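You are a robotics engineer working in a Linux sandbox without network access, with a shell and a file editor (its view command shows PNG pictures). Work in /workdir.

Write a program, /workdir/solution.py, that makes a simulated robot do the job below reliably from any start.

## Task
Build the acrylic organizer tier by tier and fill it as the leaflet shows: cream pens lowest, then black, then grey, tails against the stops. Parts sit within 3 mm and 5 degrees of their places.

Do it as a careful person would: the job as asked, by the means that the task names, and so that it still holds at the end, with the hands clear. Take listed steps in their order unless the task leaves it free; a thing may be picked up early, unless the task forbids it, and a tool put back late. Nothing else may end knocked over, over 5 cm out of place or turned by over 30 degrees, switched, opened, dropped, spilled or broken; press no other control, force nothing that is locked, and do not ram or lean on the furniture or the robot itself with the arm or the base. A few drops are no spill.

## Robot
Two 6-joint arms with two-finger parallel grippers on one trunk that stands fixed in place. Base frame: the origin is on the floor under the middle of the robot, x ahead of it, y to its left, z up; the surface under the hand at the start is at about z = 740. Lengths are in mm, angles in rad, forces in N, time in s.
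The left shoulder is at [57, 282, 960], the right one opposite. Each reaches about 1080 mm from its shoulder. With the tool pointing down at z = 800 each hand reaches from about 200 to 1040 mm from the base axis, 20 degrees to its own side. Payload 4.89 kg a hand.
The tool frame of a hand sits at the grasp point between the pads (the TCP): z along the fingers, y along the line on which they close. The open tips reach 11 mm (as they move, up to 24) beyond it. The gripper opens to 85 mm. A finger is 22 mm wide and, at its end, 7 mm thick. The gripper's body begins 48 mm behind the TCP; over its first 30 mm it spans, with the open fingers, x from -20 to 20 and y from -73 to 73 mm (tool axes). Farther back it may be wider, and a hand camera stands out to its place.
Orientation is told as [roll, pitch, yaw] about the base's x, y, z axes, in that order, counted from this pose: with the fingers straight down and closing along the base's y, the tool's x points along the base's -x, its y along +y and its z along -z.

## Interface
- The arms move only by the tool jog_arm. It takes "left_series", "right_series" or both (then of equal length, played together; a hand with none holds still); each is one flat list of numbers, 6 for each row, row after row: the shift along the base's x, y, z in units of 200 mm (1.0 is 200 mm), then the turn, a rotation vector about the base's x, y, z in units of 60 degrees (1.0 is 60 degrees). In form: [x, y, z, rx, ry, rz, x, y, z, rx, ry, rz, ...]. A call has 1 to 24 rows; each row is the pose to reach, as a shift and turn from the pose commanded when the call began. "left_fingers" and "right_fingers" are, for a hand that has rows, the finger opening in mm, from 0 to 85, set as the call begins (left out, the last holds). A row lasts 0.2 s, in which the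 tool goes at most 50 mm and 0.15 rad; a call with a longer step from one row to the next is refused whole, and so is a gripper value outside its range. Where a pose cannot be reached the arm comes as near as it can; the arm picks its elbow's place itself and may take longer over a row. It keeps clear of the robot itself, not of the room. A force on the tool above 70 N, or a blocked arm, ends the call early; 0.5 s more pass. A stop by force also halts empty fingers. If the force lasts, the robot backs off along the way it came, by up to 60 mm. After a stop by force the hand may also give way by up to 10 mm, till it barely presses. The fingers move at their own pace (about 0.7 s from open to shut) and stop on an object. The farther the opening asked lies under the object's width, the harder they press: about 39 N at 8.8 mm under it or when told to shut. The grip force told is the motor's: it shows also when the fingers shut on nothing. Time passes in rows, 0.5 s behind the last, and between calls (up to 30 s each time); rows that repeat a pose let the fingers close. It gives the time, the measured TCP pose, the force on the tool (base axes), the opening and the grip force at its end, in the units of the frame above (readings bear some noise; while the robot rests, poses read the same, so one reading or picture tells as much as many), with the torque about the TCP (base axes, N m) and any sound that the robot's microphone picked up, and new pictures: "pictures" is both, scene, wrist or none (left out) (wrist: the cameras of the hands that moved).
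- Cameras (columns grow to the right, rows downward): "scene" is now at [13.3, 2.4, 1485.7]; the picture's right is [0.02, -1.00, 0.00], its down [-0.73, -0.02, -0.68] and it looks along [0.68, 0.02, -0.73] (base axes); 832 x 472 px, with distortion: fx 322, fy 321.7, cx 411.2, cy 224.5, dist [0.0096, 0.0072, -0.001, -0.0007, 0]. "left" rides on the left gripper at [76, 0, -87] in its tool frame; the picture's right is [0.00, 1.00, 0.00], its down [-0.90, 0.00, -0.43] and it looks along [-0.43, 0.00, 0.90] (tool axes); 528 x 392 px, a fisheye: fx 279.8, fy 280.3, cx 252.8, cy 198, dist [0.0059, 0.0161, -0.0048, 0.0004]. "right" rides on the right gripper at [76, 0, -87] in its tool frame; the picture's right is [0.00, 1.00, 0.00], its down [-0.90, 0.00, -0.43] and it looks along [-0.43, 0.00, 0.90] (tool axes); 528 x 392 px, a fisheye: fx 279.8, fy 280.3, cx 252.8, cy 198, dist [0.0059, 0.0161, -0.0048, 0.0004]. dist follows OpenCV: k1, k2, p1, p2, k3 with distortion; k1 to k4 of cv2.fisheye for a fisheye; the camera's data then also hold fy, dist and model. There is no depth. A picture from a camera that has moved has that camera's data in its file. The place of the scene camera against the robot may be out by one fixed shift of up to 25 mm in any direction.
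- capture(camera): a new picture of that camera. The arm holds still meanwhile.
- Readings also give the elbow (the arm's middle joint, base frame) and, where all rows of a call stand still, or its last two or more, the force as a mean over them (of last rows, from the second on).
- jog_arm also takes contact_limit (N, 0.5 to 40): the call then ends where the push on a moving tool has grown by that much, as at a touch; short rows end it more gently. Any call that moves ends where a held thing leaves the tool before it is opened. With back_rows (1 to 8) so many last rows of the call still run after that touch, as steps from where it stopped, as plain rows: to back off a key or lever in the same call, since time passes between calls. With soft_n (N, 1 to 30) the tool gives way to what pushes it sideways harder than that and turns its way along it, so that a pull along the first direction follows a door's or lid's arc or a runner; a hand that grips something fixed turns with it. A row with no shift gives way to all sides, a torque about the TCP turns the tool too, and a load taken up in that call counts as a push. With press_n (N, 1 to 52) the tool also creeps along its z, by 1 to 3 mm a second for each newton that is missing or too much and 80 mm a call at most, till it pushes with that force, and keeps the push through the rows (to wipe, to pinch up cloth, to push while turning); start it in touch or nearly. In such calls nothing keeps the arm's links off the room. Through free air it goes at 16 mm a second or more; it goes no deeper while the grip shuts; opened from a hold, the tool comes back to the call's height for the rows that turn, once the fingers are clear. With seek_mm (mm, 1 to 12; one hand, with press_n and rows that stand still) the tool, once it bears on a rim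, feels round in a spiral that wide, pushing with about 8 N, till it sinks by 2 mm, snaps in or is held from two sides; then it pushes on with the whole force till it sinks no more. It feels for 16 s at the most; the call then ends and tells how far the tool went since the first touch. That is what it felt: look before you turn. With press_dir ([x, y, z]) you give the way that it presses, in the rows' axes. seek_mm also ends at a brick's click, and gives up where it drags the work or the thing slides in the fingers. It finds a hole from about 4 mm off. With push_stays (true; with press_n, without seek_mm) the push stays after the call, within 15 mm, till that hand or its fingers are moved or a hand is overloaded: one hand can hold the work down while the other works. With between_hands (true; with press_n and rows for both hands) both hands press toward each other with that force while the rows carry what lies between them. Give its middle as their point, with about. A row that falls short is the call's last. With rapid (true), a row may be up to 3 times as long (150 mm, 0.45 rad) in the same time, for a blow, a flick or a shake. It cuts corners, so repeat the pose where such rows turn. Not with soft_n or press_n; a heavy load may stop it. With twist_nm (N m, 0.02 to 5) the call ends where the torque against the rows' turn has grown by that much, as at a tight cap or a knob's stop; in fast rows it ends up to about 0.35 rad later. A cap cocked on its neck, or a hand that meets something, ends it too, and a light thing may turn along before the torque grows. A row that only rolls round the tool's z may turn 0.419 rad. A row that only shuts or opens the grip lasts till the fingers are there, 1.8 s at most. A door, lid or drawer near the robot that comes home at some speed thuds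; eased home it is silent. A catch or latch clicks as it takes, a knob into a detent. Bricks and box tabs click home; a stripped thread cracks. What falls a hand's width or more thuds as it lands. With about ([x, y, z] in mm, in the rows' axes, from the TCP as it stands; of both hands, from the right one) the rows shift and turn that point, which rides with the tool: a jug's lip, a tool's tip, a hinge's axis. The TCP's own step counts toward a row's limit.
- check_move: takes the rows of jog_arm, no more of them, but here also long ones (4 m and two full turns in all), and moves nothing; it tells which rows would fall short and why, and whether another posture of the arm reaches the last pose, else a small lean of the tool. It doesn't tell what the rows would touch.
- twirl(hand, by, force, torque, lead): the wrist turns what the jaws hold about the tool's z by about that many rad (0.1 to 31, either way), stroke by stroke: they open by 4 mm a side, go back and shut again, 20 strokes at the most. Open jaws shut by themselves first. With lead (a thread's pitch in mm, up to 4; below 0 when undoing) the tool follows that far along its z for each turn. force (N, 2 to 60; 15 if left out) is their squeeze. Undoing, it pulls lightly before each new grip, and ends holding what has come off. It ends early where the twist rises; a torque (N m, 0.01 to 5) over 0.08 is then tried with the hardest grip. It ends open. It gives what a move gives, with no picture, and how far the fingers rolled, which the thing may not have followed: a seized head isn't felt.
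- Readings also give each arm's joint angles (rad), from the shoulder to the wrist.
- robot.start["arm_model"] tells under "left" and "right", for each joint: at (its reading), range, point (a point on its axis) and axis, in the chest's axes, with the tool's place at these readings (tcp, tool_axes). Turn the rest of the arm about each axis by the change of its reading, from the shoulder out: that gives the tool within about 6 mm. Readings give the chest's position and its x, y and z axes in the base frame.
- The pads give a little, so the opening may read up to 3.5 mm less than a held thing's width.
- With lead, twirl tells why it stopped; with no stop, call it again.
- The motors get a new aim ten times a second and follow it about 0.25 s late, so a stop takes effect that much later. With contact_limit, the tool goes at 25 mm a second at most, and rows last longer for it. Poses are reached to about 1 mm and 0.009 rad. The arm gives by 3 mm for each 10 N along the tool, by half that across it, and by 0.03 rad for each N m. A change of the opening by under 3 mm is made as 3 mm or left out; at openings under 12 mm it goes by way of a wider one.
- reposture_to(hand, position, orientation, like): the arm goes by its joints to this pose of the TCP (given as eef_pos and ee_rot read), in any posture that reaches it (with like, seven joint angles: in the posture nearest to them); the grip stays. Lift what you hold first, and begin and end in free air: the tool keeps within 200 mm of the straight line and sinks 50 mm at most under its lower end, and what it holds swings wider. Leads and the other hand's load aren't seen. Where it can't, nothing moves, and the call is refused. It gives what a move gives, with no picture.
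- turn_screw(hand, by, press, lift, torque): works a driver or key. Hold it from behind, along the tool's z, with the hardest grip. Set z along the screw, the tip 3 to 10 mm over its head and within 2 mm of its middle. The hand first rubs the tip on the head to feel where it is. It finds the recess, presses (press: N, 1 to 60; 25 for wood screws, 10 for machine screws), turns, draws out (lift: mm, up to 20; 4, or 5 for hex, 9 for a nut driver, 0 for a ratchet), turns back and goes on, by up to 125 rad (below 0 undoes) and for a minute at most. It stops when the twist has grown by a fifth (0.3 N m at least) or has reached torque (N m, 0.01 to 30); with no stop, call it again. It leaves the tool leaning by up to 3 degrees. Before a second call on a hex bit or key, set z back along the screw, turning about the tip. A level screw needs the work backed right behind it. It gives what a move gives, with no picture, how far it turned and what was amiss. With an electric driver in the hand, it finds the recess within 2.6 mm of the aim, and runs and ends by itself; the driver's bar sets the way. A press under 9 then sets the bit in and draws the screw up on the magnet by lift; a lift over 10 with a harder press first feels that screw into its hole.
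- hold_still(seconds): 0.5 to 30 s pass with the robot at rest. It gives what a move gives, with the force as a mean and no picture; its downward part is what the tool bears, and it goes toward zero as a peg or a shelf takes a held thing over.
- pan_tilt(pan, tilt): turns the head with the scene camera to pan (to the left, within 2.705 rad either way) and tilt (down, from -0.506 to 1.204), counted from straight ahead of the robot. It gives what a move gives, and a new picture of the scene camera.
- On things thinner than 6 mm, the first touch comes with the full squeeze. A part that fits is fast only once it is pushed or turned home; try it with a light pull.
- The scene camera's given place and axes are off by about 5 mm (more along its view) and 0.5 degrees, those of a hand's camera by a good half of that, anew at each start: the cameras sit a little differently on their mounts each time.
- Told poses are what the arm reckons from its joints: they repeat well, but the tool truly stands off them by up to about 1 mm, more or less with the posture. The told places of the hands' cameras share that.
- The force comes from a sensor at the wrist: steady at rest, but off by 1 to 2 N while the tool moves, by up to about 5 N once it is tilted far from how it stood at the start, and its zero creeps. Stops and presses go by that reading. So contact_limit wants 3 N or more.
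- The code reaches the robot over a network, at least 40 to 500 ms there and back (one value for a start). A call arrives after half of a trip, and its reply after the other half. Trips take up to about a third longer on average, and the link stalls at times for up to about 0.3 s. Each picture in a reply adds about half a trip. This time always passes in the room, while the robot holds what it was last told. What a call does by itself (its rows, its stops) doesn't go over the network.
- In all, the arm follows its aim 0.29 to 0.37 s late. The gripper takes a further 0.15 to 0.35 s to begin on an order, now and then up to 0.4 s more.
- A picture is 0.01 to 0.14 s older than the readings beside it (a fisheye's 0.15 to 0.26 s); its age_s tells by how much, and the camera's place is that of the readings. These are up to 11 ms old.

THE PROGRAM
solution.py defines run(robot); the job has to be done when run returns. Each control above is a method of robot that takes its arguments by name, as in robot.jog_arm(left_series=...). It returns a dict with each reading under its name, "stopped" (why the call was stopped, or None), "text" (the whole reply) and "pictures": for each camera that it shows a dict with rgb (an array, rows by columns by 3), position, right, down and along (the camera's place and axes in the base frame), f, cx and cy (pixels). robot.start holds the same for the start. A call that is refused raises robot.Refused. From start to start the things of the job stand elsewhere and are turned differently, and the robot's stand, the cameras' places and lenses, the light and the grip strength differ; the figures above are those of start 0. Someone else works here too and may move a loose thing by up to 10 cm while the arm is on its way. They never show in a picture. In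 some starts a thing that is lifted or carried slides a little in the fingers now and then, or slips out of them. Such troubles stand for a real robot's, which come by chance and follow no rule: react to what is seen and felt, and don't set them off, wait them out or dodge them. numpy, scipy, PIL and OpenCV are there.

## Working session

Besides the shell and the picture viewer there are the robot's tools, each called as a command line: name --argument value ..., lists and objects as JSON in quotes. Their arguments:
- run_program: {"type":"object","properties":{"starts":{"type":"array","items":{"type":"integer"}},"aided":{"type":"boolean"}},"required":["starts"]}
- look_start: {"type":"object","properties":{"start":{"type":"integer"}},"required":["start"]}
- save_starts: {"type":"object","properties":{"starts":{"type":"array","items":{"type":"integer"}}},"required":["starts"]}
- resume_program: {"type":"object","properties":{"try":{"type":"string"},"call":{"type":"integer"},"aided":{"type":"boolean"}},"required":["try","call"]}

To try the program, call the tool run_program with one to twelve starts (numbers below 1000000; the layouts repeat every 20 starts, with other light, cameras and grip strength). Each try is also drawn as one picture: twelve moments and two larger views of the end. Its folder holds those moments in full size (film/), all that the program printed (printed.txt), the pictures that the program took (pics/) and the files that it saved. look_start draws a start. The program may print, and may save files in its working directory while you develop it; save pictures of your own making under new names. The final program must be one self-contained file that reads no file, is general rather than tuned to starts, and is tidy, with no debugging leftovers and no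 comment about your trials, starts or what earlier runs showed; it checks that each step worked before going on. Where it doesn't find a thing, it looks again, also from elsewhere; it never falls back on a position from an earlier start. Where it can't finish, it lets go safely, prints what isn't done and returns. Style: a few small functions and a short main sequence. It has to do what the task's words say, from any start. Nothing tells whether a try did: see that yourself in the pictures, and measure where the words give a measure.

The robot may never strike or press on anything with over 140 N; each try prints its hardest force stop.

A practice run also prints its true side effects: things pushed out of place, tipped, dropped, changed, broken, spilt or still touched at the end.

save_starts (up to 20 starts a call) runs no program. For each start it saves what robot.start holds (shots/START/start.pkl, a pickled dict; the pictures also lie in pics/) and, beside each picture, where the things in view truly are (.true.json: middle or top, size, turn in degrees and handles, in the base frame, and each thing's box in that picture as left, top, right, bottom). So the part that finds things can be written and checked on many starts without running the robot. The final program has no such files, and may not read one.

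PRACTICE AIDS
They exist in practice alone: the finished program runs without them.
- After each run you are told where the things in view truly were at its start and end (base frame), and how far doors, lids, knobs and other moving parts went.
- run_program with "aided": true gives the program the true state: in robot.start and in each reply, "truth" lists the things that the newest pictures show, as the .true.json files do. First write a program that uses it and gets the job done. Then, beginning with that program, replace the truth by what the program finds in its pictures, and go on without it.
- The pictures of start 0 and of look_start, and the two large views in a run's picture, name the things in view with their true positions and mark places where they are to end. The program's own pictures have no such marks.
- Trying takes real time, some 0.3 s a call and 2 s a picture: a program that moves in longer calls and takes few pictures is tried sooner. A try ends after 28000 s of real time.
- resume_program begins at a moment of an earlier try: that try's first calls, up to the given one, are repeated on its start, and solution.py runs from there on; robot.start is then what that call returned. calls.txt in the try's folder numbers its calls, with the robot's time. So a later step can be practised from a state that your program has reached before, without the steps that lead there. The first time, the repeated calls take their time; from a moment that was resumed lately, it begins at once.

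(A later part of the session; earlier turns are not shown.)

```bash
cd /workdir && cat src/c_vision.py src/d_hand.py
```

```text
# ---------------------------------------------------------------- vision

def sample(image, uv):
    flat = uv.astype(np.float32).reshape(len(uv), -1, 2)
    return cv2.remap(image, flat, None, cv2.INTER_CUBIC).reshape(*uv.shape[:-1], -1)


def gradients(image):
    smooth = cv2.GaussianBlur(image.astype(np.float32), (0, 0), .6)
    return [cv2.Scharr(smooth, -1, *d) / 32 for d in ((1, 0), (0, 1))]


def tip_reach(gap):
    """How far the finger tips stand beyond the TCP at this opening."""
    return np.sqrt(57.15 ** 2 - (gap / 2 - 5) ** 2) - 32.75


def hand_boxes(gap):
    """The fingers, their links and the gripper's body, in the tool frame."""
    inner, tip = gap / 2, tip_reach(gap)
    finger = [((-12, inner - 1, tip - 40), (12, inner + 11, tip + 1)),
              ((-15, inner + 1, tip - 55), (15, inner + 32, tip - 37)),
              ((-20, inner, -85), (20, max(66, inner + 32), tip - 55))]
    return [np.sort(np.multiply(box, (1, s, 1)), 0) for box in finger for s in (1, -1)] + [((-32, -38, -90), (32, 38, -64))]


def camera_pose(picture):
    return np.r_[np.column_stack([picture[k] for k in ('right', 'down', 'along', 'position')]), [[0, 0, 0, 1]]]


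class View:
    """A picture of a hand's camera."""

    def __init__(self, picture, hand):
        self.picture, self.hand, self.told = picture, hand, camera_pose(picture)
        self.image = picture['rgb'].astype(np.float32)
        self.gx, self.gy = gradients(self.image)
        self.grain = 1.5 + 1.5 * np.median(norm(self.gx, axis=2))
        self.tool = self.told @ inv(hand.bracket)
        self.held = []
        self.free = np.pad(np.ones(np.subtract(self.image.shape[:2], 8), np.uint8), 4)
        for low, high in hand_boxes(hand.gap):
            corners = self.project(self.tool, grid(*np.linspace(low, high, 3).T))
            cv2.fillConvexPoly(self.free, cv2.convexHull(corners.astype(np.int32)), 0)

    @property
    def camera(self):
        return self.told @ self.hand.correction

    def pixels(self, q):
        """Where the fisheye shows points that are given in its own frame."""
        p, r = self.picture, norm(q[..., :2], axis=-1) + 1e-9
        angle = np.arctan2(r, q[..., 2])
        scale = angle * np.polyval([*p['dist'][::-1], 1], np.minimum(angle, 1.3) ** 2) / r
        return q[..., :2] * scale[..., None] * [p['f'], p['fy']] + [p['cx'], p['cy']]

    def project(self, T, points):
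        return self.pixels(apply(inv(self.camera) @ T, points))

    def shows(self, uv):
        u, v = np.moveaxis(np.clip(uv, 0, np.subtract(self.free.shape[::-1], 1)).astype(int), -1, 0)
        return self.free[v, u] > 0

    def colours(self, T, points):
        """The colours at these points of a part; nan where the picture doesn't show them."""
        uv = self.project(T, points)
        return np.where(self.shows(uv)[..., None], sample(self.image, uv).clip(1), np.nan)

    def outline(self, shape, T, hiding):
        """The edge points of a part that can be seen, their pixels and their normals there."""
        p, d, n1, n2, radius = np.split(shape.edges, [3, 6, 9, 12], 1)
        eye = self.camera[:3, 3]
        sight = unit(apply(inv(T), eye) - p)
        p = p + unit(np.cross(d, sight)) * radius
        uv = self.project(T, p)
        along = self.project(T, p + .5 * d) - uv
        seen = (np.maximum((sight * n1).sum(1), (sight * n2).sum(1)) > .1) | (radius[:, 0] != 0)
        seen &= self.shows(uv) & (norm(along, axis=1) > .1) & ~hidden(eye, apply(T, p), [(shape, T), *hiding, *self.held])
        return p[seen], uv[seen], unit(along[seen])[:, ::-1] * [1, -1], abs(d[seen, 1]) > .99

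    def contrast(self, uv, normal):
        """Squared colour gradient across and along lines with these normals."""
        gx, gy, nx, ny = sample(self.gx, uv), sample(self.gy, uv), normal[..., :1], normal[..., 1:]
        return ((gx * nx + gy * ny) ** 2).sum(-1), ((gy * nx - gx * ny) ** 2).sum(-1)

    def match(self, shape, T, span, hiding=()):
        """For each edge point, the picture's edge within span pixels: place, normal and weight."""
        p, uv, normal, _ = self.outline(shape, T, hiding)
        if not len(p):
            return self, p, uv, normal, np.zeros(0)
        steps = np.arange(-span, span + .01, .25)
        across, along = self.contrast(uv[:, None] + steps[:, None] * normal[:, None], normal[:, None])
        left, middle, right = across[:, :-2], across[:, 1:-1], across[:, 2:]
        peak = (middle - along[:, 1:-1]).clip(0) * (middle > left) * (middle >= right)
        best = np.arange(len(p)), (peak ** .25 * np.exp(-.5 * (steps[1:-1] / span) ** 2)).argmax(1)
        fine = (left - right)[best] / np.minimum((left - 2 * middle + right)[best], -1e-6)
        shift = steps[best[1] + 1] + .125 * fine.clip(-1, 1)
        return self, p, uv + normal * shift[:, None], normal, peak[best] / (peak[best] + 2 * self.grain ** 2)

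    def score(self, shape, T, hiding=()):
        """About 0 where the picture has none of the part's edges, toward 1 where it has all."""
        p, uv, normal, lengthwise = self.outline(shape, T, hiding)
        if len(p) < 12:
            return 0.
        across, along = self.contrast(uv, normal)
        agree = (across - along) / (across + along + self.grain ** 2)
        return float(np.sqrt(np.prod([max(0, agree[k].sum() / (k.sum() + 2)) for k in (lengthwise, ~lengthwise)])))


def hidden(eye, points, parts):
    behind = np.zeros(len(points), bool)
    for shape, T in parts:
        origin = apply(inv(T), eye)
        ray = apply(inv(T), points) - origin + 1e-9
        for low, high in shape.boxes:
            a, b = (np.add(low, .4) - origin) / ray, (np.subtract(high, .4) - origin) / ray
            enter, leave = np.minimum(a, b).max(1), np.maximum(a, b).min(1)
            behind |= (enter < leave) & (enter < .99) & (leave > 0)
    return behind


def solve(matches, T, prior, spread, tolerance, calibrate=False):
    """Moves T (and, to calibrate, the camera on its mount) so that the matched edges meet."""
    hand, count = matches[0][0].hand, 12 if calibrate else 6
    stiffness = np.r_[spread[:3], np.radians(spread[3:]), 6, 6, 6, .015, .015, .015] ** -2.
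    for _ in range(3):
        H = np.diag(stiffness)
        rhs = -stiffness * np.r_[to_vector(inv(prior) @ T), to_vector(hand.correction)]
        for view, p, uv, normal, weight in matches:
            C = inv(view.camera) @ T
            q = apply(C, p)
            at = view.pixels(q)
            slope = np.stack([((view.pixels(q + e / 100) - at) * normal).sum(1) * 100 for e in (X, Y, Z)], 1)
            error, local = ((uv - at) * normal).sum(1), slope @ C[:3, :3]
            J = np.c_[local, np.cross(p, local), -slope, -np.cross(q, slope)]
            weight = weight / (1 + (error / tolerance) ** 2) ** 2
            H, rhs = H + (J.T * weight) @ J, rhs + J.T @ (weight * error)
        step = np.linalg.solve(H[:count, :count], rhs[:count])
        T = T @ from_vector(step[:6])
        if calibrate:
            hand.correction = hand.correction @ from_vector(step[6:])
    return T


FLAT = (9, 9, .05, .02, .02, 5)


def fit(views, shape, prior, spread=FLAT, hiding=(), spans=(5, 3, 2, 1.5)):
    """The pose near the prior that suits the views best; spread tells how far off the prior may be."""
    T = prior
    for span in spans:
        T = solve([view.match(shape, T, span, hiding) for view in views], T, prior, spread, max(.45, span / 3))
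    return T


def hue(colours):
    """How pink or green the colours are: the trays are, the parts are not."""
    return abs(colours @ (1, -2, 1)) / (colours.sum(-1) + 60)


def rectangles(view, shape, z, count):
    """Poses at which the view, laid flat, has an outline like the top of a part that stands at z."""
    half_x, half_y, top = shape.top
    height = view.camera[2, 3] - z - top
    step = max(1 if shape.slim else 2, height / 220)
    middle = view.camera[:2, 3] + view.camera[:2, 2] * height * .6
    axis = np.arange(-1.15 * height - 60, 1.15 * height + 60, step)
    uv = view.project(pose(*middle, z + top), grid(axis, axis, [0])).reshape(len(axis), len(axis), 2)
    flat = sample(view.image, uv).clip(0)
    gx, gy = gradients(flat)
    turn = ((gy + 1j * gx) ** 2).sum(2) / ((gx ** 2 + gy ** 2).sum(2) + view.grain ** 2)
    features = np.dstack([turn.real, turn.imag, np.minimum(hue(flat) / .08, 1)]) * view.shows(uv)[..., None]
    margin = int(np.hypot(half_x + 3, half_y + 3) / step) + 2
    features = np.pad(cv2.GaussianBlur(features.astype(np.float32), (0, 0), .7), ((margin, margin), (margin, margin), (0, 0)))
    along, across = np.arange(-half_y, half_y, .5), np.arange(-half_x, half_x, .25)
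    sides, ends = grid((-half_x, half_x), along, [0]), grid(across, (-half_y, half_y), [0])
    inside, around = grid((-3, 0, 3), along, [0]), np.r_[sides + 3 * X * np.sign(sides), ends + 3 * Y * np.sign(ends)]
    best, best_yaw = np.zeros((2, len(axis), len(axis)))
    for yaw in np.arange(0, 180, 2.5):
        template = np.zeros((2 * margin + 1, 2 * margin + 1, 3), np.float32)
        edge = np.array([np.cos(np.radians(2 * yaw)), np.sin(np.radians(2 * yaw)), 0]) / (len(sides) + len(ends))
        tinted = .5 * shape.slim * Z
        for points, weight in ((sides, edge), (ends, -edge), (inside, -tinted / len(inside)), (around, tinted / len(around))):
            i, j, _ = np.rint(apply(pose(yaw=yaw), points) / step + margin).astype(int).T
            np.add.at(template, (i, j), weight)
        response = cv2.matchTemplate(features, template, cv2.TM_CCORR)
        best, best_yaw = np.maximum(best, response), np.where(response > best, yaw, best_yaw)
    peaks = np.argwhere((best == cv2.dilate(best, np.ones((7, 7)))) & (best > .22))
    peaks = sorted(map(tuple, peaks), key=lambda k: -best[k])
    return [pose(*(middle + axis[list(k)]), z, best_yaw[k]) for k in peaks[:count]]


# Brightness of a pen's cap, its silver ring, its barrel and its second ring.
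PEN_BANDS = {'cream': (45, 125, 195, 40), 'black': (45, 135, 45, 215), 'grey': (60, 115, 122, 220)}


def read_pen(view, T):
    """How much the bands at T are like a pen's that has its cap toward -y, and which pen it is, if any."""
    y = np.arange(-66, 66, .5)
    facing = unit(apply(inv(T), view.camera[:3, 3]) * (1, 0, 1))
    rim = 6 * unit(facing + np.outer((-.6, -.3, 0, .3, .6), np.cross(Y, facing)))
    colours = np.percentile(view.colours(T, np.outer(y, Y)[:, None] + rim), 30, 1)
    light, rings = colours.mean(1), abs(y + 20) < 15
    if np.isnan(light[abs(y + 20) < 20]).any() or np.isnan(light).mean() > .3:
        return 0, None
    blur = 2.8 * norm(view.camera[:3, 3] - T[:3, 3]) / view.picture['f']
    bands = np.array([np.select([y < -25, y < -23, abs(y + 16) < .8], [cap, silver, ring], barrel)
                      for cap, silver, barrel, ring in PEN_BANDS.values()], np.float32)
    bands = cv2.GaussianBlur(bands, (0, 0), blur, sigmaY=.01)[:, rings]
    shifted = np.array([np.roll(light, shift)[rings] for shift in range(-8, 9)])
    likeness = (unit(shifted - shifted.mean(1, keepdims=True)) @ unit(bands - bands.mean(1, keepdims=True)).T).max(0)
    colour, cap = list(PEN_BANDS)[likeness.argmax()], np.median(colours[abs(y + 35) < 5], 0)
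    brighter = np.median(light[abs(y + 6) < 5]) / cap.mean()
    tinted = np.nanmax(np.convolve(hue(colours), np.ones(20) / 20, 'valid'))
    is_pen = ({'cream': brighter > 1.9, 'black': brighter < 1.55, 'grey': brighter > 1.35}[colour]
              and likeness.max() > (.75 if colour == 'black' else .86) and np.ptp(light[rings]) > 40
              and tinted < .065 and cap.mean() < 150 and np.ptp(cap) < .22 * (cap.max() + 30))
    return likeness.max(), colour if is_pen else None


def recognise(view, shape, finish, T):
    """T (of a pen: turned so that y points to the tail) if what is there has the part's colours, else None."""
    if shape is PEN:
        (_, colour), T = max(((read_pen(view, P), P) for P in (T, T @ HALF_TURN)), key=lambda r: r[0][0])
        return T if colour == finish else None
    half_x, half_y, top = shape.top
    along = np.linspace(-.9, .9, 15) * half_y
    face = view.colours(T, grid(np.linspace(-.6, .6, 5) * half_x, along, [top]))
    if np.isnan(face).mean() > .25:
        return None
    red, green, blue = face = np.nanmedian(face, 0)
    suits = green > 1.12 * blue and red > .97 * green if finish == 'wood' else red < 1.4 * blue
    if shape is RISER:
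        suits &= all((view.colours(T, grid((-1.5, 0, 1.5), (y - 1.5, y, y + 1.5), (40, 44, 48))).mean(1)
                      < .75 * face.mean()).any() for y in (-36, 36))
    return T if suits and face.mean() > 95 else None


def sightings(view, shape, finish, z):
    """The parts of this shape and finish that stand at about height z, the clearest first."""
    found, kept = [], []
    slopes = (0, -8, 8) if shape is PEN and z > TABLE + 25 else (0,)
    for guess in rectangles(view, shape, z, 60 if shape.slim else 10):
        for turn in [pose(roll=slope) for slope in slopes] if shape.slim else (SAME, HALF_TURN):
            T = recognise(view, shape, finish, fit([view], shape, guess @ turn, spans=(3, 2, 1.5)))
            if T is not None:
                found.append((view.score(shape, T), T))
    for clearness, T in sorted(found, key=lambda f: -f[0]):
        overlaps = any((abs(apply(inv(other), T[:3, 3]))[:2] < np.add(shape.top[:2], 5)).all() for other in kept)
        if clearness > .28 and not overlaps:
            kept.append(T)
    return kept


def clearest(view, shape, finish, z):
    """The clearest such part at any height near z, as a camera that is off on its mount needs it; or None."""
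    found = [fit([view], shape, T, (9, 9, 9, 2, 2, 5))
             for rise in range(-12, 13, 6) for T in sightings(view, shape, finish, z + rise)[:1]]
    return max((T for T in found if view.score(shape, T) > .35), key=lambda T: view.score(shape, T), default=None)


def triangulate(views, shape, T):
    """The pose of a part that the first view shows at T, its height and slope taken from all views."""
    ray = T[:3, 3] - views[0].camera[:3, 3]
    slopes = (0, -8, 8) if shape is PEN else (0,)
    starts = [pose(*ray * rise / ray[2]) @ level(T) @ pose(roll=slope) for rise in (0, -5, -10, 5, 11) for slope in slopes]
    spread = (9, 9, 6, 6, .01, 5) if shape is PEN else (9, 9, 6, 1, 1, 5)
    return max((fit(views, shape, start, spread) for start in starts), key=lambda P: score(views, shape, P))


def score(views, shape, T, hiding=()):
    return np.mean([view.score(shape, T, hiding) for view in views])


# ---------------------------------------------------------------- the arms

class Hand:
    """One arm with its gripper and camera."""

    def __init__(self, robot, side):
        self.robot, self.side = robot, side
        self.shoulder = np.add(robot.start['arm_model'][side]['point'][0], robot.start['chest position'])
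        self.home = pose(480, self.shoulder[1], 1000) @ DOWN
        self.read(robot.start)
        self.aim = self.at
        self.bracket = inv(self.at) @ camera_pose(robot.start['pictures'][side])
        self.correction, self.looks = SAME, 1

    def read(self, reply):
        roll, pitch, yaw = np.degrees(reply[f'{self.side}_ee_rot'])
        self.at = pose(*reply[f'{self.side}_eef_pos'], yaw, pitch, roll) @ DOWN
        self.gap = reply[f'{self.side}_finger_gap']

    def posture(self, T):
        """The arm's heading, the wrist's turn and the reach that is left, with the tool at T."""
        wrist = T[:3, 3] - 242 * T[:3, 2] - self.shoulder
        heading = np.arctan2(wrist[1], wrist[0]) + np.sign(self.shoulder[1]) * np.arcsin(134 / max(134, norm(wrist[:2])))
        across = np.cos(heading) * Y - np.sin(heading) * X
        link = wrist - across * (wrist @ across) - 100 * unit(np.cross(T[:3, 2], across))
        return np.degrees(heading), wrap(yaw_of(T) - np.degrees(heading)), 812 - norm(link)

    def ease(self, T):
        """How far the pose is from the arm's limits; below zero it is beyond them."""
        _, turn, reach = self.posture(T)
        return min(reach, 3 * (173 - abs(turn)))

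    def reachable(self, T):
        """T, or a pose near it that is within the arm's limits."""
        while self.posture(T)[2] < 5:
            T = pose(*5 * unit(self.shoulder[:2] - T[:2, 3])) @ T
        turn = self.posture(T)[1]
        return T @ pose(yaw=turn - np.clip(turn, -172, 172))

    def path(self, goal, step):
        """Poses on the straight way to the goal; the wrist turns the way that it has room for."""
        ends = []
        for T in (self.aim, goal):
            yaw = sum(self.posture(T)[:2])
            ends.append(np.r_[T[:3, 3], yaw, to_vector(pose(yaw=-yaw) @ T @ DOWN)[3:]])
        change = ends[1] - ends[0]
        count = int(max(norm(change[:3]) / step, (np.radians(abs(change[3])) + norm(change[4:])) / .135)) + 1
        return [pose(*v[:4]) @ from_vector(np.r_[0, 0, 0, v[4:]]) @ DOWN for v in np.linspace(*ends, count + 1)[1:]]

    def move(self, goal, step=35, fingers=None, wait=1, **options):
        """Goes straight to the goal; tells whether it got there."""
        path = self.path(goal, step) + [goal] * wait
        if fingers is not None:
            options[f'{self.side}_fingers'] = float(fingers)
        for first in range(0, len(path), 22):
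            start, part = self.aim, path[first:first + 22]
            rows = [np.r_[(T - start)[:3, 3] / 200, to_vector(T @ inv(start))[3:] * 3 / np.pi] for T in part]
            reply = self.robot.jog_arm(**{f'{self.side}_series': np.ravel(rows).tolist()}, **options)
            self.read(reply)
            if reply['stopped'] or 'out of reach' in reply['text']:
                self.aim = self.at
                return False
            self.aim = part[-1]
        return True

    def grip(self, gap):
        self.move(self.aim, fingers=gap, wait=0)

    def park(self):
        for T in (at_height(self.aim, max(self.aim[2, 3], self.home[2, 3])), self.home):
            if max(apart(self.aim, T)) > 3:
                self.move(self.reachable(T))

    def look(self):
        picture = self.robot.capture(camera=self.side)['pictures'][self.side]
        self.looks += 1
        self.bracket = self.bracket @ from_vector(to_vector(inv(self.at @ self.bracket) @ camera_pose(picture)) / self.looks)
        view = View(picture, self)
        self.aim = self.aim @ from_vector(to_vector(inv(self.aim) @ view.tool) / 2)
        return view
```

```bash
cd /workdir && cat src/e_job.py
```

```text
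# ---------------------------------------------------------------- the job

class Unfinished(Exception):
    """The job can't go on."""


@dataclass(eq=False)
class Step:
    """A part as the leaflet has it: its place on the base, and the pins that it goes onto."""
    shape: Shape
    finish: str
    place: np.ndarray
    pins: Shape = None


def leaflet():
    def onto(sides, z0, z1):
        return Shape('pins', np.array([edge for x in sides for edge in pins(x, z0, z1)]))

    steps = []
    for tier, colour in enumerate(('cream', 'black', 'grey')):
        z = BOARD + tier * TIER
        steps += [Step(PEN, colour, pose(x, 29, z + 5.15, roll=-8.2) @ pose(0, -50.8, 6)) for x in NOTCHES]
        side = (RISER, 'acrylic') if tier < 2 else (RAIL, 'wood')
        steps += [Step(*side, pose(x, 0, z), onto([x], z - .7, z + (7 if tier else 10))) for x in SIDES]
        if tier < 2:
            steps.append(Step(REST, 'acrylic', pose(z=z + TIER - PLATE), onto(SIDES, z + 37.5, z + 49)))
    return steps


def grasps(shape, T):
    """The two poses in which a hand takes the part at T from above, the finger tips off the table."""
    x, y, z, yaw = shape.grasp
    at = apply(T, np.array([x, y, 0])) + z * Z
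    return [pose(*at[:2], max(at[2], TABLE + 26), yaw_of(T) + yaw + turn) @ DOWN for turn in (0, 180)]


def room(shape, grasp, points):
    """How far the hand, on its way down to this grasp, stays from the points."""
    q = apply(inv(grasp), points)
    boxes = [*hand_boxes(shape.width + PLAY), ((-42, -42, -300), (42, 42, -64)), ((40, -28, -130), (108, 28, -62))]
    outside = [np.maximum(np.subtract(low, q) * (1, 1, 0), q - high).clip(0) for low, high in boxes]
    return norm(outside, axis=2).min()


@dataclass
class Load:
    """A part in the hand: where it lay, its pose in the tool frame, and a view of it just after the grip."""
    shape: Shape
    origin: np.ndarray
    held: np.ndarray
    view: View


DEPTH = 205                     # of the working space behind the base; farther back stands the leaflet
PLAY = 8                        # how much wider than a part the fingers open
IN_PADS = (1, 0, 1, 0, 1, 0)    # the ways in which a part can sit differently between the pads
STATIONS = grid((540, 680, 430), range(-400, 601, 200))
PROBES = [(0, 0)] + [(r * np.cos(a), r * np.sin(a)) for r, count in ((1.1, 6), (2.2, 11))
                     for a in np.linspace(0, 2 * np.pi, count, endpoint=False)]


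class Job:
    def __init__(self, robot):
        self.hands = Hand(robot, 'left'), Hand(robot, 'right')
        self.steps, self.built = leaflet(), [Step(BASE, 'wood', SAME)]
        self.hand, self.load, self.base, self.back, self.views = None, None, None, None, []
        self.last_seen = {}

    # ---- what is built so far

    def left_to_do(self):
        return [step for step in self.steps if step not in self.built]

    def top_tier(self):
        """The highest deck and the parts that stand on it."""
        return self.built[max(i for i, step in enumerate(self.built) if step.shape in (BASE, REST)):]

    def standing(self, steps, but=None):
        return [(step.shape, self.base @ step.place) for step in steps if step is not but]

    def points(self, steps):
        return np.vstack([apply(T, shape.edges[:, :3]) for shape, T in self.standing(steps)])

    def ceiling(self):
        """The height above which nothing is in the way."""
        return max(TABLE + 70, self.points(self.built)[:, 2].max() + 20 if self.base is not None else 0)

    def over_base(self, T, margin=0):
        return (abs(apply(inv(self.base), T[:3, 3])[:2]) < np.add(BASE.top[:2], margin)).all()

    def is_built_in(self, shape, T):
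        return any(other is shape and abs(apply(inv(P), T[:3, 3])[0]) < 7 and abs(wrap(2 * (yaw_of(T) - yaw_of(P)))) < 12
                   for other, P in self.standing(self.top_tier()))

    def final_room(self, shape, T):
        """The room for taking the part at T once the organizer stands at its full height."""
        return room(shape, grasps(shape, T)[0], self.points(self.steps))

    # ---- getting about

    def use(self, hand):
        if hand is not self.hand:
            for other in self.hands:
                if other is not hand:
                    other.park()
            self.hand, self.views = hand, []

    def travel(self, goal, fingers=None):
        """Goes up till the fingers and their load clear everything, across, and down to the goal."""
        hand, z = self.hand, self.ceiling() + 25
        if self.load:
            z = self.ceiling() + 6 + apply(self.load.held, self.load.shape.edges[:, :3])[:, 2].max()
        for T in (at_height(hand.aim, max(z, hand.aim[2, 3])), at_height(goal, max(z, goal[2, 3]))):
            if max(apart(hand.aim, T)) > 3 and max(apart(T, goal)) > 3 and not hand.move(hand.reachable(T), wait=0):
                return False
        return hand.move(hand.reachable(goal), fingers=fingers)

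    def look_down(self, T, yaw, aside, height):
        """A view of the place T from that height, the hand turned to yaw and shifted aside."""
        self.travel(pose(*T[:2, 3], max(T[2, 3] + height, self.ceiling() + 25), yaw) @ pose(10, aside) @ DOWN, 85)
        return self.hand.look()

    # ---- finding things

    def overviews(self, near):
        """Views of the table, from over this place first and then from farther and farther off."""
        others = sorted(STATIONS, key=lambda station: norm(station - near))
        for x, y, z in [(near[0] - 60, near[1], 1000), *((x, y, 1070) for x, y in others)]:
            goal = pose(x, y, z) @ DOWN
            self.use(max(self.hands, key=lambda hand: hand.ease(goal) + 150 * (hand is self.hand)))
            self.travel(goal, 85)
            yield self.hand.look()

    def loose_parts(self, view, step, astray=False):
        """The parts for this step that the view shows, clear and cramped ones first.

        If one has gone astray, it may also lie on the organizer.
        """
        shape, low = step.shape, TABLE + (16 if step.shape is PEN else 4)
        found = [T for T in sightings(view, shape, step.finish, low) if not self.over_base(T, 10) and T[0, 3] < self.back]
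        best = max((view.score(shape, T) for T in found), default=0)
        found.sort(key=lambda T: self.final_room(shape, T) + 1000 * (view.score(shape, T) < .7 * best))
        high = sightings(view, shape, step.finish, (self.base @ step.place)[2, 3]) if astray else []
        return [T for T in high if self.over_base(T, 40) and not self.is_built_in(shape, T)] + found

    def free_spot(self, view, shape, T):
        """The nearest place to the left or right of T where the view shows bare table, well off the organizer."""
        around_base = grid((-100, 100), range(-70, 71, 10), [0]), grid(range(-90, 91, 10), (-80, 80), [0])
        table = np.nanmedian(view.colours(self.base, np.vstack(around_base)), 0)
        patch = grid(*(np.arange(-half - 30, half + 31, 3) for half in shape.top[:2]), [0])
        for shift in sorted(grid((-100, -50, 0), range(-500, 501, 20)), key=norm):
            spot = at_height(pose(*shift) @ level(T), TABLE)
            bare = norm(unit(view.colours(spot, patch)) - unit(table), axis=1) < .08
            if bare.mean() > .99 and self.final_room(shape, spot) > 50 and self.hand.posture(raised(spot, 150) @ DOWN)[2] > 0:
                return spot
        return None

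    def find_base(self):
        """Finds the organizer by its highest deck."""
        deck = self.top_tier()[0]
        for view in self.overviews(np.array([600, 70]) if self.base is None else self.base[:2, 3]):
            T = clearest(view, deck.shape, deck.finish, TABLE + deck.place[2, 3])
            if T is not None:
                self.base = at_height(level(T), TABLE)
                self.back = self.back or self.base[0, 3] + DEPTH
                return
        raise Unfinished('the base was not found')

    def calibrate(self, hand):
        """Finds how the hand's camera sits on its mount, from views of the bare base."""
        for _ in range(3):
            self.use(hand)
            hand.correction, heading = SAME, hand.posture(self.base @ DOWN)[0]
            views = [self.look_down(self.base, heading + turn, aside, height)
                     for turn, aside, height in ((-110, 0, 130), (0, -30, 170), (0, 25, 90), (110, 0, 130))]
            seen = [clearest(view, BASE, 'wood', TABLE) for view in views]
            if all(T is not None for T in seen):
                matches = [view.match(BASE, T, 1.5) for view, T in zip(views, seen)]
                scores = [view.score(BASE, T) for view, T in zip(views, seen)]
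                T = prior = at_height(level(seen[0]), TABLE)
                for tolerance in (30, 8, 2, .7, .5, .45):
                    T = solve(matches, T, prior, FLAT, tolerance, calibrate=True)
                    if tolerance < 8:
                        matches = [view.match(BASE, T, 2) for view in views]
                if all(view.score(BASE, T) > .8 * alone for view, alone in zip(views, scores)):
                    self.base = T
                    return
            self.find_base()
        raise Unfinished(f'the {hand.side} camera could not be calibrated')

    def survey(self):
        """Measures the organizer from two sides."""
        hand, (deck, *parts) = self.hand, self.top_tier()
        for _ in range(3):
            self.use(hand)
            T = self.base @ deck.place
            self.views = [self.look_down(T, yaw_of(hand.aim), aside, 100) for aside in (-35, 35)]
            T = fit(self.views, deck.shape, T, FLAT, self.standing(parts), (7, 5, 3, 2, 1.5))
            self.base = T @ inv(deck.place)
            if min(view.score(deck.shape, T, self.standing(parts)) for view in self.views) > .25:
                return
            self.find_base()
        raise Unfinished('the organizer could not be measured')

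    def sits_right(self, step):
        """Whether the last survey shows this part in its place."""
        shape, place, others = step.shape, self.base @ step.place, self.standing(self.top_tier(), but=step)
        starts = [pose(y=y) for y in (1, -3, -7)] if shape is PEN else [SAME]
        fits = [fit(self.views, shape, place @ start, (4, 4, 3, 2, .01 if shape is PEN else 2, 3), others) for start in starts]
        T = max(fits, key=lambda P: score(self.views, shape, P, others))
        x, y, z, *turn = to_vector(inv(place) @ T)
        readings = [recognise(view, shape, step.finish, T) for view in self.views]
        reversed_ = all(P is not None and P[:3, 1] @ T[:3, 1] < 0 for P in readings)
        return (score(self.views, shape, T, others) > .25 and not reversed_
                and abs(x) < 2.5 and -2.5 < y < 2.5 + 2 * (shape is PEN) and abs(z) < 3 and np.degrees(norm(turn)) < 4)

    # ---- handling things

    def choose(self, shape, T, goals, hands):
        """The hand, its pose at the part and the part's goal that leave the arm and the hand most room."""
        def merit(option):
            hand, grasp, goal = option
            ease = min(hand.ease(raised(P, by)) for P in (grasp, goal @ inv(T) @ grasp) for by in (0, 40))
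            own_side = hand.shoulder[1] * (T - self.base)[1, 3] > 0
            return 3 * min(ease, 8) + min(ease, 40) / 4 + min(room(shape, grasp, obstacles), 20) + 12 * own_side

        obstacles = self.points(self.built)
        return max(((hand, grasp, goal) for hand in hands for grasp in grasps(shape, T) for goal in goals), key=merit)

    def inspect(self, step, guess, goals):
        """Measures a part from close by, with the hand ending over it; None if it isn't there."""
        hand, shape = self.hand, step.shape
        yaw = yaw_of(self.choose(shape, guess, goals, [hand])[1])
        first = self.look_down(guess, yaw, 40, 95 + shape.top[2])
        found = [T for T in sightings(first, shape, step.finish, guess[2, 3]) if not self.is_built_in(shape, T)
                 and self.over_base(T) <= (guess[2, 3] > TABLE + 17)]
        if not found:
            return None
        T = min(found, key=lambda P: apart(P, guess)[0])
        self.travel(raised(self.choose(shape, T, goals, [hand])[1], 55), shape.width + PLAY)
        views = first, hand.look()
        T = recognise(views[1], shape, step.finish, triangulate(views, shape, T))
        if T is None or min(view.score(shape, T) for view in views) < .33:
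            return None
        foot = T[2, 3] - TABLE - 6 * (shape is PEN)
        return T if -3 < foot < 8 or foot > 0 and (shape is PEN or self.over_base(T, 20)) else None

    def pick(self, shape, T, grasp):
        """Takes the part at T, if the fingers get down to it and close on its width."""
        hand = self.hand
        if max(apart(hand.aim, raised(grasp, 55))) > 12:
            self.travel(raised(grasp, 55))
        hand.move(raised(grasp, 32), wait=0)
        hand.move(grasp, 5, contact_limit=6)
        if apart(hand.at, grasp)[0] < 3.5:
            hand.grip(0)
        if abs(hand.gap - shape.width) > 2.5:
            return self.let_go(shape)
        view = hand.look()
        held = from_vector(to_vector(inv(view.tool) @ grasp) * IN_PADS) @ inv(grasp) @ T
        self.load = Load(shape, T, held, view)
        hand.move(raised(hand.aim, 40), 10, wait=0)

    def holds(self):
        return self.load is not None and self.hand.gap > self.load.shape.width - 2.5

    def let_go(self, shape):
        hand, self.load = self.hand, None
        hand.move(hand.aim, fingers=shape.width + PLAY - 1, wait=2)
        hand.move(hand.reachable(raised(hand.aim, 35)), 10, wait=0)

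    def follow_slide(self, view):
        """Takes the load's pose in the hand from this view, if it has slid since the grip."""
        load = self.load
        spread = (abs(load.held[:3, :3].T) @ np.array([(4, .3, 3), (.2, 3, .2)]).T).T.ravel()
        before, now = (inv(v.tool) @ fit([v], load.shape, v.tool @ load.held, spread) for v in (load.view, view))
        points, pixels, normals, _ = view.outline(load.shape, view.tool @ before, [])
        if abs(((view.project(view.tool @ now, points) - pixels) * normals).sum(1)).max() > 2.5:
            load.held = from_vector(to_vector(now @ inv(before)) * IN_PADS) @ load.held
        view.held = [(load.shape, view.tool @ load.held)]

    def base_has_moved(self, view):
        """Whether the view shows the highest deck elsewhere than the last survey did."""
        deck, *parts = self.top_tier()
        T, hiding = self.base @ deck.place, self.standing(parts)
        return len(view.outline(deck.shape, T, hiding)[0]) > 150 and view.score(deck.shape, T, hiding) < .12

    def seat(self, step, turn):
        """Brings the load to its place and feels it home; tells whether it got there."""
        hand, place = self.hand, step.place @ turn
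        if not self.travel(raised(self.base @ place @ inv(self.load.held), 28)) or not self.holds():
            return False
        view = hand.look()
        self.follow_slide(view)
        if self.base_has_moved(view):
            return False
        return self.lay_in(place) if step.shape is PEN else self.push_on(step.pins, place)

    def lay_in(self, place):
        """Lowers the pen into its notches short of the stop wall, and slides it up to the wall."""
        hand = self.hand
        short, home = (raised(self.base @ place @ pose(y=y) @ inv(self.load.held), .4) for y in (-2.2, .2))
        hand.move(raised(short, 26), 10)
        early = not hand.move(short, 2, contact_limit=5)
        if not self.holds() or hand.at[2, 3] > short[2, 3] + 7:
            return False
        return hand.move(raised(home, early * (hand.at[2, 3] + 1 - short[2, 3])), 1)

    def push_on(self, pins, place):
        """Lowers the load onto its pins; where it lands on them instead, it is tried a little aside."""
        hand = self.hand
        frame = fit(self.views, pins, self.base, (.8, .8, .05, .02, .02, .8), self.standing(self.top_tier()), (3, 2, 1.5))
        for x, y in PROBES:
            goal = frame @ pose(x, y) @ place @ inv(self.load.held)
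            hand.move(raised(goal, 15), 10)
            hand.move(raised(goal, -.7), 2, contact_limit=5)
            if not self.holds() or hand.at[2, 3] < goal[2, 3] + 3:
                return self.holds()
            hand.move(at_height(hand.aim, goal[2, 3] + 15), 10, wait=0)
        return False

    def set_down(self, T):
        """Lays the load down at T."""
        goal = T @ inv(self.load.held)
        if self.travel(raised(goal, 30)):
            self.hand.move(raised(goal, -.5), 3, contact_limit=5)
        self.let_go(self.load.shape)

    def take(self, step, guess, goals):
        """Tries to take the part that was seen at guess; gives the goal that suits its grasp."""
        self.use(self.choose(step.shape, guess, goals, self.hands)[0])
        if not self.views:
            self.survey()
        T = self.inspect(step, guess, goals)
        if T is None:
            return None
        _, grasp, goal = self.choose(step.shape, T, goals, [self.hand])
        self.last_seen[step.shape, step.finish] = T
        self.pick(step.shape, T, grasp)
        return goal

    def fetch(self, step, goals):
        """Looks for a part for the step till one is there for the taking; gives the goal that suits."""
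        near = self.last_seen.get((step.shape, step.finish))
        astray = near is not None and near[2, 3] > TABLE + 17
        for view in self.overviews((self.base if near is None else near)[:2, 3]):
            for guess in self.loose_parts(view, step, astray)[:4]:
                goal = self.take(step, guess, goals)
                if goal is not None:
                    return goal
        raise Unfinished(f'no loose {step.finish} {step.shape.name} was found')

    def install(self, step):
        """One try at a step; afterwards only those parts count as built that are seen in their places."""
        place = self.base @ step.place
        goal = self.fetch(step, [place, place @ HALF_TURN] if step.shape in (RISER, RAIL) else [place])
        if not self.load:
            return
        if self.seat(step, inv(place) @ goal):
            self.let_go(step.shape)
            self.built.append(step)
        elif self.holds():
            self.set_down(self.load.origin)
        else:
            self.load, self.last_seen[step.shape, step.finish] = None, self.hand.at
        self.survey()
        for other in self.top_tier():
            if other.shape is not BASE and not self.sits_right(other):
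                self.built.remove(other)
                self.last_seen[other.shape, other.finish] = self.base @ other.place

    def make_room(self):
        """Moves rails that could not be reached beside the finished tiers out onto the bare table."""
        step = self.steps[-1]
        for _ in range(3):
            view = next(self.overviews(self.base[:2, 3]))
            cramped = [T for T in self.loose_parts(view, step) if self.final_room(RAIL, T) < 15 and view.score(RAIL, T) > .45]
            if not cramped:
                return
            aside = cramped[0][:2, 3] + (0, 2 * (cramped[0] - self.base)[1, 3])
            spot = self.free_spot(next(self.overviews(aside)), RAIL, cramped[0])
            goal = None if spot is None else self.take(step, cramped[0], [spot, spot @ HALF_TURN])
            if self.load:
                self.set_down(goal)

    def build(self):
        for _ in range(2 * len(self.steps)):
            if self.left_to_do():
                self.install(self.left_to_do()[0])

    def finish(self):
        """Lays down what is still held, clears the hands and tells what isn't done."""
        if self.holds():
            self.set_down(self.load.origin)
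        for hand in self.hands:
            hand.park()
        for step in self.left_to_do():
            print(f'Not done: {step.finish} {step.shape.name} at {step.place[:3, 3].round()} on the base.')


def run(robot):
    job = Job(robot)
    try:
        job.find_base()
        for hand in job.hands:
            job.calibrate(hand)
        job.make_room()
        job.build()
    except (Unfinished, robot.Refused) as reason:
        print(f'Stopped: {reason}.')
    job.finish()
```

```bash
cd /workdir && cat dbg.py mk.sh smoke.py rv.py off.py
```

```text
# ======================= debug wrapper =======================
import pickle as _pk, time as _tm, functools as _ft, traceback as _tb
_LOG=open('log.txt','w'); _S={'n':0,'clock':0,'views':[],'known':{},'t0':_tm.time(),'on':False,'stops':0,'truth':None}
def fmt(T): return None if T is None else ' '.join('%.1f'%x for x in np.r_[T[:3,3], Rotation.from_matrix(T[:3,:3]).as_euler('xyz',degrees=True)])
def log(*a): print('%4d %5.0f'%(_S['n'],_S['clock']),*a,file=_LOG,flush=True)
class _Robot:
    def __init__(s,r): s.r=r; s.start=r.start; s.Refused=r.Refused; s.watch(r.start.get('truth')); _S['on']=True
    def watch(s,truth):
        for t in truth or []:
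            k=_S['known'].setdefault(t['name'],[])
            if not any(norm(np.subtract(t['centre'],c))<3.5 for c in k):
                k.append(t['centre'])
                if _S['on']: log('      TRUTH',t['name'],t['centre'],t['yaw'],t['tilt'])
    def __getattr__(s,name):
        def call(**kw):
            rep=getattr(s.r,name)(**kw); _S['n']+=1; _S['clock']=rep.get('clock',_S['clock'])
            if name=='capture': s.watch(rep.get('truth')); _S['truth']=rep.get('truth')
            side='left' if 'left_series' in kw else 'right'
            if rep.get('stopped'): _S['stops']+=1
            if rep.get('stopped') and (_S['stops']<3 or 'as much as was asked' not in rep['stopped']): log('   STOP','touch' if 'as much as was asked' in rep['stopped'] else '!!!'+rep['stopped'][:140],rep.get(side+'_eef_pos'),rep.get(side+'_finger_gap'),rep.get(side+'_ft_force'))
            for k in rep:
                if 'out of reach' in k or 'sound' in k or 'heard' in k: log('   NOTE',k,rep[k])
            return rep
        return call
def _wrap(cls,name,after):
    f=getattr(cls,name)
    def g(self,*a,**k):
        r=f(self,*a,**k)
        try: after(self,r,*a,**k)
        except Exception: log('DBGERR',_tb.format_exc()[-300:])
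        return r
    setattr(cls,name,g)
def _look(h,v):
    v.id=len(_S['views']); _S['views'].append(dict(side=h.side,gap=h.gap,correction=h.correction,bracket=h.bracket,call=_S['n'],told=v.told,truth=_S['truth'])); _pk.dump(_S['views'],open('views.pkl','wb'))
_wrap(Hand,'look',_look)
_wrap(Job,'find_base',lambda j,r:log('BASE',fmt(j.base)))
_wrap(Job,'calibrate',lambda j,r,h:log('CALIB',h.side,fmt(j.base),'|',fmt(h.correction)))
def _sv(j,r):
    d,*p=j.top_tier(); log('  survey',j.hand.side[0],'v',[v.id for v in j.views],fmt(j.base),[round(v.score(d.shape,j.base@d.place,j.standing(p)),2) for v in j.views])
_wrap(Job,'survey',_sv)
def _sr(j,r,step):
    if r and step is not j.built[-1]: return
    shape=step.shape; place,others=j.base@step.place,j.standing(j.top_tier(),but=step)
    T=max([fit(j.views,shape,place@pose(y=y),(4,4,3,2,.01 if shape is PEN else 2,3),others) for y in ((1,-3,-7) if shape is PEN else (0,))],key=lambda P:score(j.views,shape,P,others))
    log('  sits' if r else '  !!!SITS NOT',j.steps.index(step),step.shape.name,fmt(inv(place)@T),[round(v.score(step.shape,T,others),2) for v in j.views])
_wrap(Job,'sits_right',_sr)
_wrap(Job,'loose_parts',lambda j,r,v,step,a=0:log('  loose v',v.id,j.hand.side[0],'astray'*int(a),[(int(T[0,3]),int(T[1,3]),int(T[2,3]),round(v.score(step.shape,T),2)) for T in r]))
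_tri=triangulate
def triangulate(views,shape,T):
    P=_tri(views,shape,T); log('  tri v',[v.id for v in views],fmt(P),[round(v.score(shape,P),2) for v in views]); return P
_wrap(Job,'inspect',lambda j,r,step,g,goals:r is None and log('  !!!REJECT',fmt(g)))
_wrap(Job,'pick',lambda j,r,shape,T,G:log('  pick' if j.load else '  !!!PICK FAILED',j.hand.side[0],j.hand.gap,fmt(j.load and j.load.held)))
_fs=Job.follow_slide
def _follow(j,view):
    L=j.load; held,shape=L.held,L.shape
    spread=(abs(held[:3,:3].T)@np.array([(4,.3,3),(.2,3,.2)]).T).T.ravel(); o=[]; F=[]
    for v in (L.view,view):
        T=fit([v],shape,v.tool@held,spread); F.append(inv(v.tool)@T); o+=[fmt(inv(v.tool)@T@inv(held)),round(v.score(shape,T),2),'|']
    p,uv,n,_=view.outline(shape,view.tool@F[0],[]); px=abs(((view.project(view.tool@F[1],p)-uv)*n).sum(1)).max()
    tr=[t for t in _S['truth'] or [] if norm(np.subtract(t['centre'],(view.tool@held)[:3,3]))<35 and t['centre'][2]>(view.tool@held)[2,3]-14]
    tr=[(np.round(apply(inv(view.tool@held),np.array(t['centre'],float)),1).tolist(),t['tilt']) for t in tr]
    _fs(j,view)
    log('  inhand v',L.view.id,view.id,*o,'px %.1f'%px,'true',tr,'' if L.held is held else '!!!SLID '+fmt(L.held@inv(held)))
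Job.follow_slide=_follow
def _bm(j,r,view):
    d,*p=j.top_tier(); T,h=j.base@d.place,j.standing(p); log('  hover' if not r else '  !!!BASE MOVED',len(view.outline(d.shape,T,h)[0]),round(view.score(d.shape,T,h),2))
_wrap(Job,'base_has_moved',_bm)
_wrap(Job,'seat',lambda j,r,step,turn:log('  seat' if r else '  !!!SEAT FAILED',fmt(inv(j.base@step.place@turn)@j.hand.at@j.load.held),j.hand.gap,'stops',_S['stops']))
_wrap(Job,'set_down',lambda j,r,T:log('  set_down',fmt(T)))
_wrap(Job,'free_spot',lambda j,r,v,sh,T:log('  free_spot v',v.id,fmt(r)))
_inst=Job.install
def _install(j,step):
    _S['stops']=0; log('STEP',j.steps.index(step),step.finish,step.shape.name,'real %d'%(_tm.time()-_S['t0'])); return _inst(j,step)
Job.install=_install
_print=print
def print(*a,**k):
    if k: return _print(*a,**k)
    log('PRINT',*a); _S['p']=_S.get('p',0)+1
    if _S['p']<3: _print(*a)
_run=run
def run(robot):
    try: _run(_Robot(robot))
    except Exception: log(_tb.format_exc()); _print('CRASH see log')
    log('END real %d'%(_tm.time()-_S['t0']))
#!/bin/sh
cd /workdir
if [ "$1" = final ]; then cat src/[a-z]_*.py > solution.py; else cat src/[a-z]_*.py dbg.py $1 > solution.py; fi
python3 -c "import ast;ast.parse(open('solution.py').read())" && wc -l solution.py
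from o2 import *
v=mkview('shots/6/pics/000_left.png')
print('base',fmt(clearest(v,BASE,'wood',TABLE)))
for sh,f,z in ((RAIL,'wood',744),(RISER,'acrylic',744),(REST,'acrylic',744),(PEN,'black',756)):
    t=time.time(); print(sh.name,[(int(T[0,3]),int(T[1,3]),round(v.score(sh,T),2)) for T in sightings(v,sh,f,z)],round(time.time()-t,1))
import ast,builtins
tree=ast.parse(src); names={n.id for n in ast.walk(tree) if isinstance(n,ast.Name) and isinstance(n.ctx,ast.Load)}
defined={n.id for n in ast.walk(tree) if isinstance(n,ast.Name) and not isinstance(n.ctx,ast.Load)}|{a.arg for n in ast.walk(tree) if isinstance(n,ast.arguments) for a in n.args+n.kwonlyargs+[x for x in (n.vararg,n.kwarg) if x]}|{n.name for n in ast.walk(tree) if isinstance(n,(ast.FunctionDef,ast.ClassDef,ast.ExceptHandler))}
print('undefined',names-defined-set(dir(builtins))-{'np','cv2','inv','norm','Rotation','dataclass'},'unused',{n.name for n in ast.walk(tree) if isinstance(n,ast.FunctionDef)}-names-{n.attr for n in ast.walk(tree) if isinstance(n,ast.Attribute)})
at={n.attr for n in ast.walk(tree) if isinstance(n,ast.Attribute) and isinstance(n.value,ast.Name) and n.value.id in('self','job','hand','view','load')}
st={n.attr for n in ast.walk(tree) if isinstance(n,ast.Attribute) and isinstance(n.ctx,ast.Store)}
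print('attrs?',at-st-defined)
from o2 import *
_V={}
def rviews(run):
    if run not in _V: _V[run]=pickle.load(open(f'runs/{run}/views.pkl','rb'))
    return _V[run]
def rview(run,i,corr=None):
    d=rviews(run)[i]; h=FakeHand(d['gap'],d['correction'] if corr is None else corr); h.bracket=d['bracket']
    v=View(lib.load(sorted([f for f in glob.glob(f'runs/{run}/pics/*.png') if '/000_' not in f],key=lambda f:int(f.split('/')[-1].split('_')[0]))[i]),h); v.id=i; v.truth=d['truth']; return v
def P(x,y,z,r,p,yw): return pose(x,y,z,yw,p,r)
import glob,json,pickle,time,re,sys
src=''.join(open(f).read() for f in sorted(glob.glob('/workdir/src/[a-z]_*.py')))
exec(compile(src,'core','exec'))
import lib
from mont import mont
def fmt(T): return np.round(np.r_[T[:3,3], Rotation.from_matrix(T[:3,:3]).as_euler('xyz',degrees=True)],2).tolist()
class FakeHand:
    def __init__(s,gap=85,corr=SAME): s.gap,s.correction,s.bracket=gap,corr,pose(76,0,-87,90,0,-25.5)
def mkview(path,gap=85,corr=SAME): return View(lib.load(path),FakeHand(gap,corr))
def corr_of(run,side):
    l=[x for x in open(run+'/printed.txt') if x.startswith('calib')][side=='right']; v=eval(l[l.rindex('['):]); return pose(*v[:3],v[5],v[4],v[3])
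def draw(view,items,sc=2,mask=False):
    im=cv2.resize(view.picture['rgb'][:,:,::-1],None,fx=sc,fy=sc,interpolation=cv2.INTER_CUBIC)
    if mask: im[cv2.resize(view.free,None,fx=sc,fy=sc)==0]|=np.array([80,0,0],np.uint8)
    for it in items:
        shape,T,label=it[:3]; col=it[3] if len(it)>3 else (0,0,255)
        p,uv,n,_=view.outline(shape,T,[])
        for a in (uv+.5)*sc-.5: cv2.circle(im,tuple(np.rint(a*16).astype(int)),6,col,-1,cv2.LINE_AA,4)
        if label: cv2.putText(im,label,tuple(((view.project(T,np.zeros(3))+.5)*sc).astype(int)),0,.45,(0,255,255),1)
    return im
```

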